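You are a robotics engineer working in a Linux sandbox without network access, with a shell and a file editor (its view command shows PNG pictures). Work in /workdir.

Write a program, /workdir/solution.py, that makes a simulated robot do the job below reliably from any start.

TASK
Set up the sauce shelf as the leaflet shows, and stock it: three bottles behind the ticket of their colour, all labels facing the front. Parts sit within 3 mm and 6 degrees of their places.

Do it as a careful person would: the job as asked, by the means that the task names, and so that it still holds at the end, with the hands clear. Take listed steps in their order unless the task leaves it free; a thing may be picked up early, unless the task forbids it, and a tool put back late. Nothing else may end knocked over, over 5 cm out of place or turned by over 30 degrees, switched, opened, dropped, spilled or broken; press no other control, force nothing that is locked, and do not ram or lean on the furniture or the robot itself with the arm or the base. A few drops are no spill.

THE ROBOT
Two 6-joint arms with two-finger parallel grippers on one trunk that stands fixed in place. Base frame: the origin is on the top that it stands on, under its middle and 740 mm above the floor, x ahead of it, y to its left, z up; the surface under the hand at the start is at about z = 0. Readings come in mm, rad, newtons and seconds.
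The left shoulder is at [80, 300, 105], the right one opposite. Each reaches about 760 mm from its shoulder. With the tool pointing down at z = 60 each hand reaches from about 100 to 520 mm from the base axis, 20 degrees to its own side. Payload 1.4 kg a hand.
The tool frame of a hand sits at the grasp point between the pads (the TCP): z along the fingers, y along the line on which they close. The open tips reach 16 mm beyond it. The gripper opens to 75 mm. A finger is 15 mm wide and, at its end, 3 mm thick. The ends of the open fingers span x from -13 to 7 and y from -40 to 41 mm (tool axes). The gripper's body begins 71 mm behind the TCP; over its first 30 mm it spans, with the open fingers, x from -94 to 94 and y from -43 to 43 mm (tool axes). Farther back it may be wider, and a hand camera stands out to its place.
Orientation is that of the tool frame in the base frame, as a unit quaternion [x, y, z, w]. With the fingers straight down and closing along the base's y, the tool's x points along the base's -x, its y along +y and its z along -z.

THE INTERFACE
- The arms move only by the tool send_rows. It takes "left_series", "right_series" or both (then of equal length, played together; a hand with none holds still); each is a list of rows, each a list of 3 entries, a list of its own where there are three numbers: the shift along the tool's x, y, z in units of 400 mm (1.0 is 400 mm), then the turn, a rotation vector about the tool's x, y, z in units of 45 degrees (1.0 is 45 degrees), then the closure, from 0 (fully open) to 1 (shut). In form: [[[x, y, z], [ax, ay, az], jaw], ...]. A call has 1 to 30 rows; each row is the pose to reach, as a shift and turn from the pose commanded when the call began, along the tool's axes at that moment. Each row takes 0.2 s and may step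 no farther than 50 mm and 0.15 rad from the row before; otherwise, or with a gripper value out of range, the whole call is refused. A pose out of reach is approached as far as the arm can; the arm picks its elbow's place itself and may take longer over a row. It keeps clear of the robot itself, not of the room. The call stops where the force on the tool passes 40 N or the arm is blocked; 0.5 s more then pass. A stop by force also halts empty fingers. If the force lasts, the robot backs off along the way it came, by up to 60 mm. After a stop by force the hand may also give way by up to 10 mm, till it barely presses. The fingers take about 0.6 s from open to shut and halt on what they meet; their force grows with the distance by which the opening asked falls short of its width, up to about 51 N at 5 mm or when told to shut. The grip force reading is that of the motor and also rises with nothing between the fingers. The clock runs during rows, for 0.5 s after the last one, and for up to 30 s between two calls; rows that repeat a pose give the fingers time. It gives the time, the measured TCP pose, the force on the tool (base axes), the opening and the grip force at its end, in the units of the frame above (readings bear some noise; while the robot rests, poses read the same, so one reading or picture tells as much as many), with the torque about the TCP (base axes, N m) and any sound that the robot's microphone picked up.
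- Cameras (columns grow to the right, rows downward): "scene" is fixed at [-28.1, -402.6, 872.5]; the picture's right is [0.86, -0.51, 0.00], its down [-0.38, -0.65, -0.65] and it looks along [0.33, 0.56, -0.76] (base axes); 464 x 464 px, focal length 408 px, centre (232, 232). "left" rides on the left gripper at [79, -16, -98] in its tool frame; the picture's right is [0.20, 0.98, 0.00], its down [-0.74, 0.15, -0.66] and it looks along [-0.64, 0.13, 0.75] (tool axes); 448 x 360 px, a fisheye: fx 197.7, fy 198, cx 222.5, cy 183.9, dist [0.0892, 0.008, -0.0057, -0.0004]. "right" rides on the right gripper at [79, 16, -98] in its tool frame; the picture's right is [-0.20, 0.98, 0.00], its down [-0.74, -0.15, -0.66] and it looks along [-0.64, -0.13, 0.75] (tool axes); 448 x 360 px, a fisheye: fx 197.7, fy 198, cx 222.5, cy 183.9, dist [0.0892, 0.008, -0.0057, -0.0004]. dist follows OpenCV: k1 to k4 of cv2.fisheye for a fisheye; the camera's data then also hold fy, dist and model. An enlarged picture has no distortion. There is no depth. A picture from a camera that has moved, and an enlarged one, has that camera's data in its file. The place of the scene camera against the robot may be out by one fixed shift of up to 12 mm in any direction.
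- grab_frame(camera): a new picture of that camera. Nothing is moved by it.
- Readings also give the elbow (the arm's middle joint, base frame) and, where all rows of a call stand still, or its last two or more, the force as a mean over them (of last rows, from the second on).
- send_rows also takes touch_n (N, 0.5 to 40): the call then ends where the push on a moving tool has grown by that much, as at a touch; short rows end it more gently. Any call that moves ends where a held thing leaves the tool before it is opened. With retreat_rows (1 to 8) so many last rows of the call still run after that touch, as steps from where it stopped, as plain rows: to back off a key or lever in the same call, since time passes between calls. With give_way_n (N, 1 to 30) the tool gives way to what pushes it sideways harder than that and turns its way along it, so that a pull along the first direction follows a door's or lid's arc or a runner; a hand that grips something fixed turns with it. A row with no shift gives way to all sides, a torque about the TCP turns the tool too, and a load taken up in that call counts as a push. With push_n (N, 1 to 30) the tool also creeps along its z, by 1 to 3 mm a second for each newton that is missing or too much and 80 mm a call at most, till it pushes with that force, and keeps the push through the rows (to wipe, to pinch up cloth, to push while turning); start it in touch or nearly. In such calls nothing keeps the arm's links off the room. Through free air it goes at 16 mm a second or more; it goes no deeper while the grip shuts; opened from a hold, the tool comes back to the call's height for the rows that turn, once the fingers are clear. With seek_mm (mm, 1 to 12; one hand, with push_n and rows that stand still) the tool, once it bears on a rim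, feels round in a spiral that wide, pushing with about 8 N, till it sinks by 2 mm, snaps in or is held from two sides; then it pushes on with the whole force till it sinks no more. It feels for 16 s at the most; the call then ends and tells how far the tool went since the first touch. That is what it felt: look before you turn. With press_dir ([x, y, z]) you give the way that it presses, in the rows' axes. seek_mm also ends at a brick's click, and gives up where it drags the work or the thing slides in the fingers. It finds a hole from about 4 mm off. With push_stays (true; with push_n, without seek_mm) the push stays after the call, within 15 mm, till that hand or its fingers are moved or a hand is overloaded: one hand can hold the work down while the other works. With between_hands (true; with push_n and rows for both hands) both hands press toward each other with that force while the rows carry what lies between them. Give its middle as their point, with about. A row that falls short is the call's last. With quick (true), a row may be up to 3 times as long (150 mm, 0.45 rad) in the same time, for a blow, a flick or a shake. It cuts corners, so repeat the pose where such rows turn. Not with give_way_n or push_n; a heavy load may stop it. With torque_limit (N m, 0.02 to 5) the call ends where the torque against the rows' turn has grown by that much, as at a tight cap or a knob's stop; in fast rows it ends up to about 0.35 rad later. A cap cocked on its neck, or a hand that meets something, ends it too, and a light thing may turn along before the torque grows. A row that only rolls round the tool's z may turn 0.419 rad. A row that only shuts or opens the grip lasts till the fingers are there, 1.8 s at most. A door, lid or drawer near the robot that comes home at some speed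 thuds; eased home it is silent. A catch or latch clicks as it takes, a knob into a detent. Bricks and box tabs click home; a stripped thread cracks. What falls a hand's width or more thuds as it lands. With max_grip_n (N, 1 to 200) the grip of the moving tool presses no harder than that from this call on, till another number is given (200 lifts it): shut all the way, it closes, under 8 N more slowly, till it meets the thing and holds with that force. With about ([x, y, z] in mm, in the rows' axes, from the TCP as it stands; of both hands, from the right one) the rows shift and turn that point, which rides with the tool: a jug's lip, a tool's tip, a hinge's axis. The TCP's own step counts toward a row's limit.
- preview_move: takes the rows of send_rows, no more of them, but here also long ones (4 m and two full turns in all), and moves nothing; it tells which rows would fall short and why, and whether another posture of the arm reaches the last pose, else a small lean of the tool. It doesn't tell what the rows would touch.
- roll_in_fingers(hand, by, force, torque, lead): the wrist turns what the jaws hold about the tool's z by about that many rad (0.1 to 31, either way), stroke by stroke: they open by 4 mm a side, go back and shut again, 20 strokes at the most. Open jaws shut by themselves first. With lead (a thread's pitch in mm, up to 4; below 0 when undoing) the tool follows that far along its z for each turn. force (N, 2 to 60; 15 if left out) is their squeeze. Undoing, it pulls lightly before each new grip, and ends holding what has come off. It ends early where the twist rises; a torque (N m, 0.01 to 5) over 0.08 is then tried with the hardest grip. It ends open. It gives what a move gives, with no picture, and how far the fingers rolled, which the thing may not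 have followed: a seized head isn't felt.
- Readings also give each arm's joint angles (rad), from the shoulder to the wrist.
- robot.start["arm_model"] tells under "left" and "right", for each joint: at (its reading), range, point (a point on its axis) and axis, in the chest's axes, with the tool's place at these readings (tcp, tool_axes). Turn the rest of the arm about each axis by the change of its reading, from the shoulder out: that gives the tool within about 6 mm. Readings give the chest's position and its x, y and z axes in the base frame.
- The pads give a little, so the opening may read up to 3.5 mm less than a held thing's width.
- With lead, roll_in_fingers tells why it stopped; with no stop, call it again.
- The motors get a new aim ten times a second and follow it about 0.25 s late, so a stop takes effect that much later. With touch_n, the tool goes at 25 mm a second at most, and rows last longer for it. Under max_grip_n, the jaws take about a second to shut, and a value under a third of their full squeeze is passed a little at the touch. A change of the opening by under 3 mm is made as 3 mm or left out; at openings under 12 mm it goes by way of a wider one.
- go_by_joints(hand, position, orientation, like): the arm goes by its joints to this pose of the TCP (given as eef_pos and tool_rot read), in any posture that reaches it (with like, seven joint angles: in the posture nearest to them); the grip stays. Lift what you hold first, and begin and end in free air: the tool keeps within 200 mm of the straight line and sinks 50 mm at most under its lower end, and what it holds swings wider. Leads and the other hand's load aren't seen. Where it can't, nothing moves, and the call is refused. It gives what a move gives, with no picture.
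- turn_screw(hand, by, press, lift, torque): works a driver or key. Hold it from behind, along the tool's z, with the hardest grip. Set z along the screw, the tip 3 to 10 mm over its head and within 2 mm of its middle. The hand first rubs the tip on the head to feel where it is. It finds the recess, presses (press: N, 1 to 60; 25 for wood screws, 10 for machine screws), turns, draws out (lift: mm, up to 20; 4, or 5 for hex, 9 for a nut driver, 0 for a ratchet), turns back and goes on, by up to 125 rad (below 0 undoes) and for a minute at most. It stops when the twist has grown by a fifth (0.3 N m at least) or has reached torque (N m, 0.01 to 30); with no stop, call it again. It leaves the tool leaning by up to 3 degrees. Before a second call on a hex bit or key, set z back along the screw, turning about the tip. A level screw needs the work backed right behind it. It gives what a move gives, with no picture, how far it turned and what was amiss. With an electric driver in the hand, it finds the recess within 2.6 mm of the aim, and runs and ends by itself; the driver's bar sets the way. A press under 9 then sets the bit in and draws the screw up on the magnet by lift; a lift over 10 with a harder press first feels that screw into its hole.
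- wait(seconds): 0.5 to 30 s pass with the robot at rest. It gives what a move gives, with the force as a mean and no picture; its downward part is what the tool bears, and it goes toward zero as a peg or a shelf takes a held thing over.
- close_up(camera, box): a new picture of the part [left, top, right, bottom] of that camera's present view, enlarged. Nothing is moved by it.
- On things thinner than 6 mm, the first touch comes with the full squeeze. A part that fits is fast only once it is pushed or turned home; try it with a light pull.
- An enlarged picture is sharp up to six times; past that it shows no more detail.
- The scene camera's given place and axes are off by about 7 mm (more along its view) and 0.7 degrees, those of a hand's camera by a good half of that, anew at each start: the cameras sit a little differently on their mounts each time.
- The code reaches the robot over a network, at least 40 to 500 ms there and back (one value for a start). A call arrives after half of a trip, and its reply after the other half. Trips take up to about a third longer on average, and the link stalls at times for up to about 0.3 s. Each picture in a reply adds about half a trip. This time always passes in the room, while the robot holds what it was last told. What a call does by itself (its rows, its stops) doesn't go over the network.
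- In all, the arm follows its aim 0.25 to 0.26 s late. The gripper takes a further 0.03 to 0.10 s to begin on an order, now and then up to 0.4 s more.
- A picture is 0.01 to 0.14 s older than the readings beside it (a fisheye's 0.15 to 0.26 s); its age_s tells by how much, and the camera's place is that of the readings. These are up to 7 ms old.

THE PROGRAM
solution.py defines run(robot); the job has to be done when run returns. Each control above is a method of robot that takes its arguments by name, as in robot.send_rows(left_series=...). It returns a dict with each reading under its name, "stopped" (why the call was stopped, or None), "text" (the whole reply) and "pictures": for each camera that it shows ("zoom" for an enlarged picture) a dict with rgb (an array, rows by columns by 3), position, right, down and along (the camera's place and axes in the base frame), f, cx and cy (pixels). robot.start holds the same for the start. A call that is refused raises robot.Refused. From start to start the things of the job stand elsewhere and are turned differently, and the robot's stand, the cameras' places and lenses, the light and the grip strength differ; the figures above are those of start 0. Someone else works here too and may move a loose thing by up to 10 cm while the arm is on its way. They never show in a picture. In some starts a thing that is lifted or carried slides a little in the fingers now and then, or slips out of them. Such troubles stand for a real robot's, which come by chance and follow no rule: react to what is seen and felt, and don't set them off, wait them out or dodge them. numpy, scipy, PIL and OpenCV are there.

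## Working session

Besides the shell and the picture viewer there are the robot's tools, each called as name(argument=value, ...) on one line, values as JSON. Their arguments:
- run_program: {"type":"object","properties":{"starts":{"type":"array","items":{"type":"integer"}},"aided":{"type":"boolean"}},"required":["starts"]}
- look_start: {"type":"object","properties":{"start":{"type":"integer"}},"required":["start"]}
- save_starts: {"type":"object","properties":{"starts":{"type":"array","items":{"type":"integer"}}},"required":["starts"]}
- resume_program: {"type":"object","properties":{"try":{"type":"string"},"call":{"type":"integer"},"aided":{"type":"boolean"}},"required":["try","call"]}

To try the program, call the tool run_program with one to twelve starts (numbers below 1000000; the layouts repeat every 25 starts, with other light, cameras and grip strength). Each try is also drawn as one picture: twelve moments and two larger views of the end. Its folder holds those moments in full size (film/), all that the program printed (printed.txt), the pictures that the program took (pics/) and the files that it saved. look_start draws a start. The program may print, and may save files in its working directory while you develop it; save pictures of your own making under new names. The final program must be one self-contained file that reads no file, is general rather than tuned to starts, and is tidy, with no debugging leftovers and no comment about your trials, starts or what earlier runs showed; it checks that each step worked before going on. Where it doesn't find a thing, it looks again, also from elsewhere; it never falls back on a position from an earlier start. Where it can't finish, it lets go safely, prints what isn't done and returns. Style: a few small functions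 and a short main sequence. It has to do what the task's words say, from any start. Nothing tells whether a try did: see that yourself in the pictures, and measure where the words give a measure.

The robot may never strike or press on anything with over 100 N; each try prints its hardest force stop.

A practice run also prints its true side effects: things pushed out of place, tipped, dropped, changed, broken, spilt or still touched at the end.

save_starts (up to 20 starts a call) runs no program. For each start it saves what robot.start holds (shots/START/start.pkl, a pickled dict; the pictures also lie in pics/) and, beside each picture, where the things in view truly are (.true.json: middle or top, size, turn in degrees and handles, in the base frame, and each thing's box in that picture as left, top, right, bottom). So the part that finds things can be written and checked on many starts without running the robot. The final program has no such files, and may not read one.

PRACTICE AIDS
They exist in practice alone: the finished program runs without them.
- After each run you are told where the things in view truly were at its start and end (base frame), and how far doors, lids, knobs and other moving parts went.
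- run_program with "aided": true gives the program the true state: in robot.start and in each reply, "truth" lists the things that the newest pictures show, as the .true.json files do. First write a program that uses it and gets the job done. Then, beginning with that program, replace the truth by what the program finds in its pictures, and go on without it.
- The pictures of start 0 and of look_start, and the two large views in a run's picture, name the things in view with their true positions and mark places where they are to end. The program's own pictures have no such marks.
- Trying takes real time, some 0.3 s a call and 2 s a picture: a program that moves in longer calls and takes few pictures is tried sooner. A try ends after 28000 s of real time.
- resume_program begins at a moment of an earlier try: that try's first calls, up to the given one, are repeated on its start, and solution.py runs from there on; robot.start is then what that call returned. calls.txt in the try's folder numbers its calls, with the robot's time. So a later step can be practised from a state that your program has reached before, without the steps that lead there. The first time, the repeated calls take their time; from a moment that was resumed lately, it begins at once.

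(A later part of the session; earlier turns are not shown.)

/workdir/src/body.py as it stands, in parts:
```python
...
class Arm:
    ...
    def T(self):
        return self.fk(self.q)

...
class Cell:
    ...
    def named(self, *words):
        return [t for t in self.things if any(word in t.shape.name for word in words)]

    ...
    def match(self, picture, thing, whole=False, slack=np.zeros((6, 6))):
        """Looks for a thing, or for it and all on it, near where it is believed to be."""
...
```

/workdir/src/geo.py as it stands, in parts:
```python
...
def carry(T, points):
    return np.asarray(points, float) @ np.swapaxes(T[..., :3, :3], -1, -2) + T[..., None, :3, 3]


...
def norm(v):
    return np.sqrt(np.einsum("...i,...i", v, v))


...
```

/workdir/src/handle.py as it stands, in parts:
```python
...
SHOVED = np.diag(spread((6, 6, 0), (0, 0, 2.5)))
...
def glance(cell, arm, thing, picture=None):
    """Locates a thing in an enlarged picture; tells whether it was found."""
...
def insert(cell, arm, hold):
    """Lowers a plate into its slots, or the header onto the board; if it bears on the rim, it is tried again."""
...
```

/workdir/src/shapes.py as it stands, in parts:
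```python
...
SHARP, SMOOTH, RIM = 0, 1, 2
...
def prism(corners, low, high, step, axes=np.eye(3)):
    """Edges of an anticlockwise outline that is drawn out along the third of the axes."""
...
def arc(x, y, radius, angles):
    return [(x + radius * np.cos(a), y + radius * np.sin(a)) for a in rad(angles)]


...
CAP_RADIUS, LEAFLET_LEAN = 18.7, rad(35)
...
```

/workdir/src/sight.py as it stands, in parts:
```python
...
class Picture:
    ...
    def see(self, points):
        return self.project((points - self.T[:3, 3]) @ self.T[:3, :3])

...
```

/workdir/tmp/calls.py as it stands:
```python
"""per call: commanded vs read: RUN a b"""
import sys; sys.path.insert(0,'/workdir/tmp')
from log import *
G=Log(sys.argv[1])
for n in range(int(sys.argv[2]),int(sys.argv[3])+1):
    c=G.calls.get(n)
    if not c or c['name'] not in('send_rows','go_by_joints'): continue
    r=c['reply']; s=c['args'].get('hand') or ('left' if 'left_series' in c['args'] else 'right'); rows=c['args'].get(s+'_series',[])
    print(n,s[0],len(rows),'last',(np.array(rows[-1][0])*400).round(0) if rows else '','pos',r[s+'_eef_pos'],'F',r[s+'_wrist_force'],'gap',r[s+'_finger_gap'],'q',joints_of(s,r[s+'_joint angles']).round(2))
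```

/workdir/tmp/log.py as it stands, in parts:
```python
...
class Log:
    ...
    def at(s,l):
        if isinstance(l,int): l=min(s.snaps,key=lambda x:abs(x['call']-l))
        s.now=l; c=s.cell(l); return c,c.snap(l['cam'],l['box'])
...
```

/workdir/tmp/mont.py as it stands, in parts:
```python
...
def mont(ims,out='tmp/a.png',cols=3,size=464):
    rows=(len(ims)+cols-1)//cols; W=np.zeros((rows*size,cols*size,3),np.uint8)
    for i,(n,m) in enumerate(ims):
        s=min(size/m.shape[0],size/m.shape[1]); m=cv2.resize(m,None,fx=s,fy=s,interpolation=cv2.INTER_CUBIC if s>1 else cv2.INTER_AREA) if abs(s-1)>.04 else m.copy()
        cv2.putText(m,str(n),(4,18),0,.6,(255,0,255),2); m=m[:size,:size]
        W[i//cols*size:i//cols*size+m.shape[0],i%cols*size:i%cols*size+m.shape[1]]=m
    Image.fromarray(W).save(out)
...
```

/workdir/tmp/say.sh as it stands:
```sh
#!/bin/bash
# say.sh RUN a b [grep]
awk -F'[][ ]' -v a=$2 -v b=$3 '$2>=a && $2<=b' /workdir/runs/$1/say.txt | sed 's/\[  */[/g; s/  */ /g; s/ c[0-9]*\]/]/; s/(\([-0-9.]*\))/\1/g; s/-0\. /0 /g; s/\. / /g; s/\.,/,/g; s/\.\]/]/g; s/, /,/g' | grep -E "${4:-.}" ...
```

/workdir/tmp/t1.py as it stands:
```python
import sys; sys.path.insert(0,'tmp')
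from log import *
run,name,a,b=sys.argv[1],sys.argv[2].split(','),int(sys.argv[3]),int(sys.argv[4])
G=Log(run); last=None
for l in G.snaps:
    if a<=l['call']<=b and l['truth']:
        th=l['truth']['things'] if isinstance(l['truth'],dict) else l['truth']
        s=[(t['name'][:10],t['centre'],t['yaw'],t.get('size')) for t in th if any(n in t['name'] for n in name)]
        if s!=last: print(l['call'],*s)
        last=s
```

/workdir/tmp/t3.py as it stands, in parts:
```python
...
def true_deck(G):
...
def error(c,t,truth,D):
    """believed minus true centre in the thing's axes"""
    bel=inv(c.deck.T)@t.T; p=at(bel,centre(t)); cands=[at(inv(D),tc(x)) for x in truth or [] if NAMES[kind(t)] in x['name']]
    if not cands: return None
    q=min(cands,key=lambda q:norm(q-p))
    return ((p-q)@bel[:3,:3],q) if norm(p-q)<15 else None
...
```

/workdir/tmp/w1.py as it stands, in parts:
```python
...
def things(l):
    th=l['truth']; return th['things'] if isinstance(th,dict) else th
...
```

```bash
cd /workdir && sed -n 110,264p src/sight.py; cat > tmp/w5.py <<'EOF'
import sys; sys.path.insert(0,'/workdir/tmp')
from t3 import *
ims=[]
for run,n in (('024_start3',539),('024_start3',440),('024_start3',965),('024_start9',623)):
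    G=Log(run); c,p=G.at(n); b=min([b for b in c.named('yellow bottle')],key=lambda b:norm(at(b.T,(0,0,110))-p.T[:3,3]))
    uv=p.see(carry(b.T,[(0,0,107)]))[0]; s=norm(p.see(carry(b.T,[(0,0,137)]))[0]-uv)
    im=cv2.getRectSubPix(p.rgb,(int(2*s),int(2*s)),tuple(map(float,uv))); ims.append((n,cv2.resize(im[::-1,::-1],(440,440),interpolation=cv2.INTER_CUBIC)))
mont(ims,'/workdir/tmp/a.png',cols=4,size=440)
EOF
python tmp/w5.py
```

```text
        for these, margin in ((seen & ~own, 1.0), (seen & own, -0.4 - other.shape.boxes[0, 6] / 5)):
            if these.any():
                seen[these] = ~behind(E[these, :3], eye, T, other.shape.boxes, margin)
    E[:, 13] = (first * second < 0) | (E[:, 12] == RIM)
    return E[seen]


def pixel_motion(picture, C, points):
    """Pixels of a thing's points, and how they move with its twist."""
    P = carry(C, points)
    uv = picture.project(P)
    shift = (picture.project(P[:, None] + 0.05 * C[:3, :3].T) - uv[:, None]).swapaxes(1, 2) / 0.05
    return uv, np.concatenate([shift, np.cross(points[:, None], shift)], 2)


def steps_across(picture, C, E, doubt):
    """For each edge sample, the colour steps near it: offsets, weights and their bright sides."""
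    uv, motion = pixel_motion(picture, C, E[:, :3])
    along = (motion[:, :, :3] @ E[:, 3:6, None])[..., 0]
    along /= norm(along)[:, None] + 1e-9
    across = along[:, ::-1] * [-1, 1]
    across *= np.sign(np.einsum("ni,nij,nj->n", across, motion[:, :, :3], E[:, 9:12]) + 1e-9)[:, None]
    J = np.einsum("ni,nij->nj", across, motion)
    reach = np.clip(3 * norm(J @ doubt), 2.0, 16.0)
    s = np.arange(-np.ceil(reach.max()) - 1.25, np.ceil(reach.max()) + 1.3, 0.5)
    line = uv[:, None] + s[:, None] * across[:, None]
    profile = np.log(sum(sample(picture.smooth, line + k * along[:, None]) for k in (-1, 0, 1)) / 3 + 20)
    step, s = profile[:, 3:] - profile[:, :-3], (s[3:] + s[:-3]) / 2
    bright = step.mean(2)
    size = np.sqrt(bright ** 2 + 3 * step.var(2))
    size = np.where(E[:, 12:13] == RIM, np.maximum(bright, 0), size)
    a, b, c = size[:, :-2], size[:, 1:-1], size[:, 2:]
    offset = s[1:-1] + 0.25 * (a - c) / np.minimum(a - 2 * b + c, -1e-6)
    peak = (b >= a) & (b > c) & (abs(s[1:-1]) < reach[:, None]) & picture.shows(line[:, 2:-3])
    weight = peak * ramp(b, 0.02, 0.12) * (0.6 + 0.4 * ramp(b, 0.1, 0.5))
    best = np.argsort(-weight, 1)[:, :4 if reach.max() > 4 else 2]
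    return J, *(np.take_along_axis(v, best, 1) for v in (offset * peak, weight, np.sign(bright[:, 1:-1])))


def root(covariance):
    values, vectors = np.linalg.eigh(covariance)
    return vectors * np.sqrt(np.maximum(values, 0))


def nearest_steps(predicted, offset, weight, width):
    """Gives each sample to the colour steps near its predicted offset: their weight and mean."""
    share = weight * np.exp(-0.5 * ((offset - predicted[..., None]) / width) ** 2)
    return share.max(-1), (share ** 2 * offset).sum(-1) / ((share ** 2).sum(-1) + 1e-12)


def best_shift(J, offset, weight, rng):
    """The shift, in units of its doubt, that lays the most samples on colour steps."""
    wide, trust = np.percentile(norm(J), 70), min(1.0, 50 / len(J))
    z = np.zeros((1, 6))
    if wide > 0.7:
        z = np.vstack([z, 1.2 * rng.standard_normal((int(min(900, 120 * wide ** 2)), 6))])
    for width, keep in zip(np.geomspace(max(wide / 2.5, 0.9), 0.55, 6), (40, 20, 12, 8, 4, 1)):
        w, s = nearest_steps(z @ J.T, offset, weight, width)
        best = np.argsort(0.3 * (z * z).sum(1) - trust * w.sum(1))[:keep]
        w, s = w[best] * trust / width ** 2, s[best]
        z = np.linalg.solve((J.T * w[:, None]) @ J + np.eye(6), ((w * s) @ J)[..., None])[..., 0]
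    return z[0]


Match = namedtuple("Match", "C H b count share")


def match_edges(picture, things, C, doubt, around, rng):
    """Fits the things' edges to the picture, starting at C; doubt is a root of its covariance."""
    E = edges_in_view(picture, things, C, around)
    if len(E) < 8:
        return Match(C, None, None, 0, 0.0)
    for _ in range(5):
        wide = np.percentile(norm(pixel_motion(picture, C, E[:, :3])[1] @ doubt), 70)
        J, offset, weight, _ = steps_across(picture.shrunk(min(wide / 4, 8)) if wide > 5 else picture, C, E, doubt)
        C = C @ twist(doubt @ best_shift(J @ doubt, offset, weight, rng))
        doubt = doubt * min(1.0, max(0.35, 0.7 / wide))
        if wide < 1.0:
            break
    E = edges_in_view(picture, things, C, around)
    if len(E) < 8:
        return Match(C, None, None, 0, 0.0)
    J, offset, weight, bright = steps_across(picture, C, E, np.zeros((6, 6)))
    mm = norm(J[:, :3])
    w, s = nearest_steps(np.zeros(len(E)), offset, weight, np.hypot(0.6, 0.25 * mm)[:, None])
    share = np.average(w > 0.25, weights=0.3 + E[:, 13])
    w = w * min(1.0, 50 / len(E)) / (0.35 ** 2 + (0.15 * mm) ** 2)
    # Glare moves edges toward their dark side, and rounded corners move them inward.
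    glare = np.take_along_axis(bright, abs(offset - s[:, None]).argmin(1)[:, None], 1)
    J = np.c_[J, 0.25 * glare, SWELL * (J[:, :3] * (E[:, 6:9] + E[:, 9:12])).sum(1) * (E[:, 12] != RIM)]
    H, b = (J.T * w) @ J, J.T @ (w * s)
    bias = H[:6, 6:] @ np.linalg.inv(H[6:, 6:] + np.eye(2))
    H, b = H[:6, :6] - bias @ H[6:, :6], b[:6] - bias @ b[6:]
    blur = np.linalg.inv(np.eye(6) + H * spread(0.3 / np.median(mm), 0) ** 2)
    return Match(C, blur @ H, blur @ b, len(E), share)


def colour_score(maps, S, uv):
    return sum(sample(maps[int(c)], uv[..., S[:, 3] == c, :]) @ S[S[:, 3] == c, 4] for c in set(S[:, 3]))


def match_colours(picture, S, C, doubt, rng):
    """Narrows a wide doubt down by the colour spots S; returns the new pose and doubt."""
    maps = [m * picture.clear for m in picture.colours()]
    z, scatter = np.zeros(6), 1.3 * np.eye(6)
    for _ in range(7):
        uv, motion = pixel_motion(picture, C @ twist(doubt @ z), S[:, :3])
        blur = max(0.8, 0.2 * np.median(norm(motion @ doubt @ scatter)))
        blurred = {c: cv2.GaussianBlur(maps[int(c)], (0, 0), blur) for c in set(S[:, 3])}
        tries = rng.standard_normal((1500, 6)) @ scatter.T
        score = colour_score(blurred, S, uv + (tries @ (motion @ doubt).reshape(-1, 6).T).reshape(1500, -1, 2))
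        best = tries[np.argsort(0.006 * ((z + tries) ** 2).sum(1) - score / abs(S[:, 4]).sum() * 2)[:60]]
        z, scatter = z + best.mean(0), root(np.cov(best.T) + 0.15 * scatter @ scatter.T)
    pixels_left = max(3.0, 3.0 * np.median(norm(motion[..., :3])))
    return C @ twist(doubt @ z), doubt * min(1.0, pixels_left / np.median(norm(motion @ doubt)))


def score_map(pictures, S, middle, span, yaws, cell):
    """How well the spots S fit the pictures at each yaw and each place of a square of the bench."""
    pad = int(norm(S[:, :2]).max() / cell) + 1
    size = int(2 * span / cell) + 1
    axis = (np.arange(size + 2 * pad) - pad) * cell - span
    grid = np.stack(np.meshgrid(middle[0] + axis, middle[1] + axis, [0.0], indexing="ij"), -1)[:, :, 0]
    levels = np.round(S[:, 2] / 6) * 6
    layers = {key: 0.0 for key in zip(levels, S[:, 3])}
    cover = {level: 0.4 for level in levels}
    for picture in pictures:
        maps = picture.colours()
        for level in cover:
            points = (grid + [0, 0, level]).astype(np.float32)
            uv, rays = picture.see(points), points - picture.T[:3, 3]
            seen = picture.shows(uv) * ramp(-rays[..., 2] / norm(rays), 0.15, 0.5)
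            cover[level] = cover[level] + seen
            for colour in set(S[levels == level, 3]):
                layers[level, colour] = layers[level, colour] + seen * sample(maps[int(colour)], uv)
    layers = {key: cv2.GaussianBlur(np.float32(layer / cover[key[0]]), (0, 0), 0.7) for key, layer in layers.items()}
    scores = np.zeros((len(yaws), size, size), np.float32)
    for score, yaw in zip(scores, yaws):
        shifts = np.round(carry(flat(0, 0, yaw), S[:, :3])[:, :2] / cell).astype(int) + pad
        for (i, j), level, spot in zip(shifts, levels, S):
            score += np.float32(spot[4]) * layers[level, spot[3]][i:i + size, j:j + size]
    return scores / S[S[:, 4] > 0, 4].sum(), grid[pad:-pad, pad:-pad]


def likely_places(pictures, S, middle, span, yaws, cell, count=1, apart=45.0, taken=None):
    """The best places for a thing with the spots S, as (score, pose); taken rules points out."""
    scores, grid = score_map(pictures, S, middle, span, yaws, cell)
    best, found = scores.max(0), []
    if taken:
        best[taken(grid.reshape(-1, 3)).reshape(best.shape)] = -9
    for _ in range(count):
        i, j = np.unravel_index(best.argmax(), best.shape)
        found.append((best[i, j], flat(*grid[i, j, :2], yaws[scores[:, i, j].argmax()])))
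        best[norm(grid - grid[i, j]) < apart] = -9
    return found
```

View /workdir/tmp/a.png

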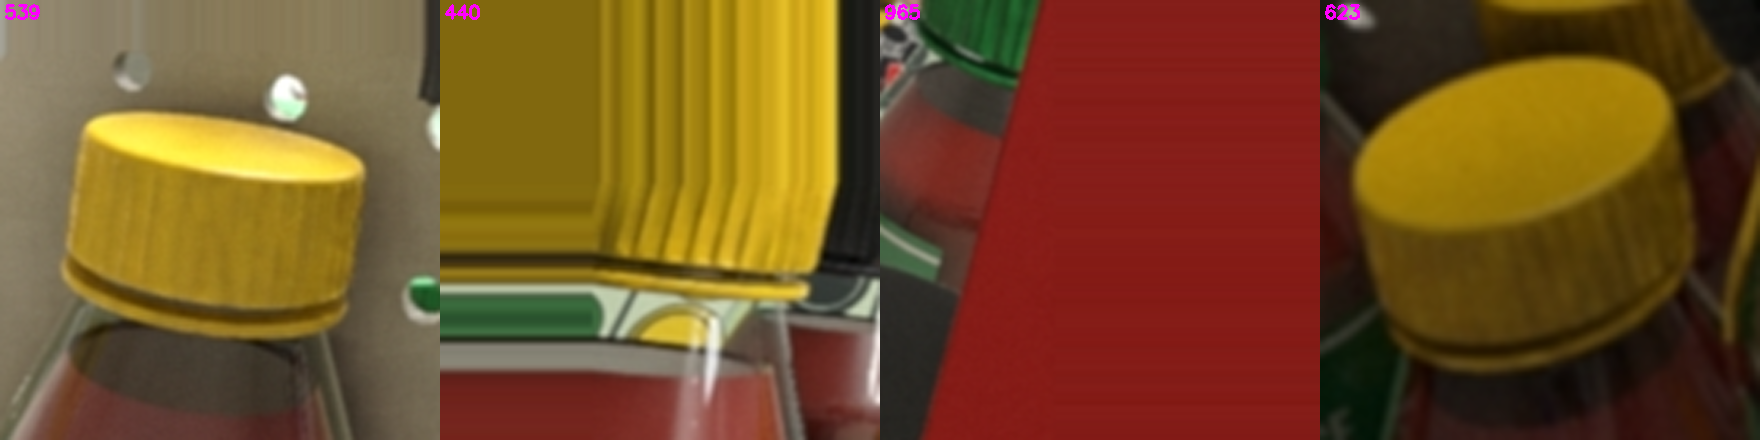

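```bash
cd /workdir && cat > tmp/w6.py <<'EOF'
"""cap model variants on after-release glances and pre-grasp glances"""
import sys; sys.path.insert(0,'/workdir/tmp')
from t3 import *
import shapes
around=np.arange(0,360,12)
body=[e for e in prism(arc(0,0,25,around),20,70,10) if e[12]==SMOOTH]
def model(low,ring=None):
    E=body+prism(arc(0,0,CAP_RADIUS,around),low,118.3,4)
    if ring: E+=[e for e in prism(arc(0,0,CAP_RADIUS,around),ring,low,4) if abs(e[2]-ring)<1e-6]
    return np.array(E)
V={'now':model(103),'104.4+101.3':model(104.4,101.3),'103.8+100.8':model(103.8,100.8),'103.2+100.2':model(103.2,100.2),'101':model(101)}
res={k:[] for k in V}; sh={k:[] for k in V}
for run in sys.argv[1:]:
    G=Log(run); D=true_deck(G)
    for l in G.snaps:
        if l['by'][-2]=='glance' and l['by'][-3] in('let_go',) and l['truth']:
            c,p=G.at(l); bs=[b for b in c.named('bottle') if b.parent is c.deck]
            if not bs: continue
            cen=np.array(p.rgb.shape[1::-1])/2
            b=min(bs,key=lambda b:norm(p.see(carry(b.T,[(0,0,70)]))[0]-cen)+norm(at(b.T,(0,0,114))-p.T[:3,3])); i=c.things.index(b)
            if norm(at(b.T,(0,0,114))-c.arms[l['cam']].T[:3,3])>70 or 'black' in b.shape.name or not error(c,b,l['truth'],D): continue
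            for k,E in V.items():
                c,p=G.at(l); b=c.things[i]; b.shape=b.shape._replace(edges=E)
                m=c.match(p,b,slack=SHOVED); glance(c,None,b,p); e=error(c,b,l['truth'],D)
                res[k].append(e[0][:2] if e else (15,15)); sh[k].append(m.share)
for k,r in res.items():
    r=np.array(r); print(k,len(r),'mean',r.mean(0).round(2),'rms',np.sqrt((r**2).mean(0)).round(2),'worst',np.sort(norm(r))[-6:].round(1),'share',np.mean(sh[k]).round(3))
EOF
python tmp/w6.py 024_start{16,17,21,24,7,4,9,3}
```

```text
now 62 mean [-0.24 -1.54] rms [0.97 2.69] worst [ 4.   6.3  6.7  7.5  8.2 12.1] share 0.946
104.4+101.3 62 mean [-0.29 -2.26] rms [1.6  3.71] worst [ 7.3  7.3  8.3 12.4 13.4 13.6] share 0.849
103.8+100.8 62 mean [-0.15 -1.71] rms [1.42 2.93] worst [ 4.5  5.1  7.4  8.1 11.5 13.6] share 0.884
103.2+100.2 62 mean [-0.34 -1.63] rms [1.59 2.81] worst [ 4.1  7.   8.1  8.4 10.1 12.6] share 0.918
101 62 mean [-0.33 -1.69] rms [1.13 2.86] worst [ 4.5  4.9  7.2  7.7  8.1 13.8] share 0.923
```

```bash
cd /workdir && python tmp/calls.py 024_start3 607 631 | sed 's/  */ /g' | cut -c1-130; python tmp/calls.py 024_start3 916 921 | sed 's/  */ /g' | cut -c1-130; python tmp/t1.py 024_start3 mild 609 632 | cut -c1-250; grep -h -B3 "stood" runs/024_start*/say.txt | grep -A3 "locate.*bottle" | grep -c stood; for r in 16 17 21 24 7 4 9 3; do tmp/say.sh 024_start$r 0 3000 "stood|swoop" | awk '/swoop/{s=1} /stood/{if(!s) printf "%s ", $4; s=0}'; done
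```

```text
607 l 1 last [0. 0. 0.] pos [379.4, 96.3, 128.5] F [-1.8, 0.4, 1.9] gap 37.1 q [-0.7 -0.02 1.96 0.56 0.43 0.54]
608 l 6 last [-27. -5. -23.] pos [379.5, 96.6, 141.5] F [0.4, -0.6, -5.7] gap 37.1 q [-0.69 -0.03 1.9 0.62 0.42 0.54]
609 l 12 last [-85. -5. -85.] pos [378.7, 95.8, 269.0] F [-1.7, 3.6, -8.0] gap 37.1 q [-0.7 0.06 1.29 1.14 0.42 0.54]
610 l 10 last [ 12. -176. -10.] pos [362.1, -74.3, 273.0] F [-2.9, 3.9, -5.9] gap 37.1 q [-0.93 0.41 0.88 1.07 0.13 0.13]
612 l 16 last [94. 4. 83.] pos [361.4, -74.7, 141.4] F [2.9, -4.5, 0.7] gap 37.1 q [-0.93 0.27 1.6 0.48 0.15 0.13]
613 l 7 last [12. -0. 11.] pos [362.9, -76.1, 135.5] F [2.2, -2.9, 2.9] gap 37.1 q [-0.93 0.27 1.65 0.42 0.15 0.13]
615 r 1 last [0. 0. 0.] pos [183.6, -496.6, 283.8] F [0.1, 0.4, 0.6] gap 43.2 q [-1. -0.3 1.46 1.42 -0.01 0. ]
616 l 9 last [-45. 1. -37.] pos [362.9, -74.9, 180.3] F [-0.7, 2.3, -4.8] gap 37.1 q [-0.93 0.26 1.47 0.61 0.15 0.12]
617 l 10 last [33. -3. 26.] pos [361.0, -78.0, 151.7] F [-2.4, 6.6, -4.0] gap 37.1 q [-1.04 0.53 1.12 1.04 0.62 0.96]
619 l 5 last [6. 1. 7.] pos [360.6, -78.1, 140.1] F [1.2, -2.3, -0.6] gap 37.1 q [-1.04 0.53 1.17 1.01 0.63 0.96]
620 l 8 last [13. 1. 13.] pos [360.3, -78.6, 129.0] F [0.1, 0.1, 2.3] gap 37.1 q [-1.04 0.52 1.24 0.94 0.63 0.96]
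622 r 1 last [0. 0. 0.] pos [183.2, -496.5, 284.0] F [0.0, -1.3, -0.4] gap 55.1 q [-1.01 -0.3 1.46 1.42 -0.01 0. ]
623 l 9 last [-37. -1. -39.] pos [360.6, -76.9, 177.7] F [-2.3, 6.5, -6.1] gap 37.1 q [-1.04 0.54 1.01 1.14 0.63 0.96]
624 l 10 last [-79. -3. -77.] pos [363.7, -75.1, 267.9] F [0.4, -2.3, -3.4] gap 37.1 q [-0.93 0.4 0.92 1.04 0.15 0.13]
626 l 17 last [103. -2. 89.] pos [361.3, -74.3, 140.1] F [-0.8, 0.0, -3.4] gap 37.1 q [-0.93 0.28 1.61 0.48 0.15 0.13]
627 l 6 last [10. -0. 10.] pos [362.7, -75.4, 135.0] F [0.9, -2.3, 0.6] gap 37.1 q [-0.93 0.28 1.63 0.44 0.15 0.13]
628 l 1 last [11. 0. 2.] pos [361.7, -76.0, 134.3] F [1.4, -1.2, 0.5] gap 37.1 q [-0.93 0.27 1.64 0.44 0.15 0.13]
629 l 1 last [0. 0. 0.] pos [362.0, -75.8, 134.2] F [-1.1, 0.5, -1.7] gap 44.0 q [-0.93 0.27 1.64 0.44 0.15 0.13]
630 l 7 last [ 0. -1. -43.] pos [340.8, -59.2, 161.5] F [1.9, -1.7, 0.1] gap 44.0 q [-0.95 0.18 1.65 0.54 0.16 0.14]
917 l 16 last [81. 5. 98.] pos [286.3, -74.8, 137.2] F [1.8, -4.5, -0.1] gap 36.9 q [-1.1 0.24 1.59 0.71 0.3 0.45]
918 l 7 last [11. 1. 13.] pos [286.7, -76.6, 128.0] F [1.3, -3.8, 2.1] gap 36.9 q [-1.1 0.23 1.64 0.65 0.3 0.46]
919 l 1 last [ 7. -0. 1.] pos [286.5, -76.7, 127.3] F [-0.4, 2.3, -1.6] gap 36.9 q [-1.1 0.23 1.64 0.65 0.3 0.46]
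920 l 1 last [0. 0. 0.] pos [286.4, -76.4, 127.3] F [-1.0, 2.0, -1.7] gap 43.9 q [-1.1 0.23 1.64 0.65 0.3 0.45]
921 l 8 last [ -6. -3. -46.] pos [266.4, -66.1, 159.8] F [1.7, -0.4, -2.5] gap 43.9 q [-1.13 0.17 1.59 0.78 0.31 0.48]
611 ('mild sauce', [305.0, 25.0, 59.0], -55.0, [50.0, 50.0, 118.0]) ('mild sauce', [372.0, -64.0, 198.0], 179.0, [50.0, 50.0, 118.0]) ('mild sauce', [463.0, -74.0, 59.0], -80.0, [50.0, 50.0, 118.0])
614 ('mild sauce', [305.0, 25.0, 59.0], -55.0, [50.0, 50.0, 118.0]) ('mild sauce', [373.0, -65.0, 60.0], 179.0, [50.0, 50.0, 118.0]) ('mild sauce', [463.0, -74.0, 59.0], -80.0, [50.0, 50.0, 118.0])
618 ('mild sauce', [305.0, 25.0, 59.0], -55.0, [50.0, 50.0, 118.0]) ('mild sauce', [375.0, -62.0, 82.0], -136.0, [50.0, 50.0, 118.0]) ('mild sauce', [463.0, -74.0, 59.0], -80.0, [50.0, 50.0, 118.0])
621 ('mild sauce', [305.0, 25.0, 59.0], -55.0, [50.0, 50.0, 118.0]) ('mild sauce', [375.0, -62.0, 60.0], -136.0, [50.0, 50.0, 118.0]) ('mild sauce', [463.0, -74.0, 59.0], -80.0, [50.0, 50.0, 118.0])
625 ('mild sauce', [305.0, 25.0, 59.0], -55.0, [50.0, 50.0, 118.0]) ('mild sauce', [372.0, -66.0, 191.0], 179.0, [50.0, 50.0, 118.0]) ('mild sauce', [463.0, -74.0, 59.0], -80.0, [50.0, 50.0, 118.0])
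631 ('mild sauce', [305.0, 25.0, 59.0], -55.0, [50.0, 50.0, 118.0]) ('mild sauce', [373.0, -64.0, 59.0], 179.0, [50.0, 50.0, 118.0]) ('mild sauce', [463.0, -74.0, 59.0], -80.0, [50.0, 50.0, 118.0])
60
[[-0.6,-3.1,-1.3],[-0.6,-3.1,-1.5]] [[0.2,0.6,0.8],[0.2,0.6,0.5]] [[1.5,1.2,0.2],[1.5,1.0,0.4]] [[-0.9,-0.6,-0.9],[-0.9,-0.7,-0.9]] [[-0.6,2.6,1.1],[-0.6,2.7,1.0]] [[-1.3,2.3,0.1],[-1.3,2.1,-0.2]] [[-1.2,2.7,4.5],[-1.2,2.6,4.3]] [[0.1,0.5,-0.4],[0.1,0.3,-0.2]] [[-1.7,-1.1,2.6],[-1.7,-1.2,2.0]] [[-4.3,-2.3,4.3],[-4.3,-2.3,3.9]] [[0.4,2.1,2.1],[0.4,1.7,1.9]] [[-0.2,1.8,-0.3],[-0.2,1.9,-0.1]] [[-1.1,-1.6,1.4],[-1.1,-1.5,1.0]] [[-0.6,-2.9,1.5],[-0.6,-2.7,1.2]] [[-0.5,-1.5,0.6],[-0.5,-1.5,0.3]] [[-2.6,-1.6,1.4],[-2.6,-1.6,1.1]] 
```

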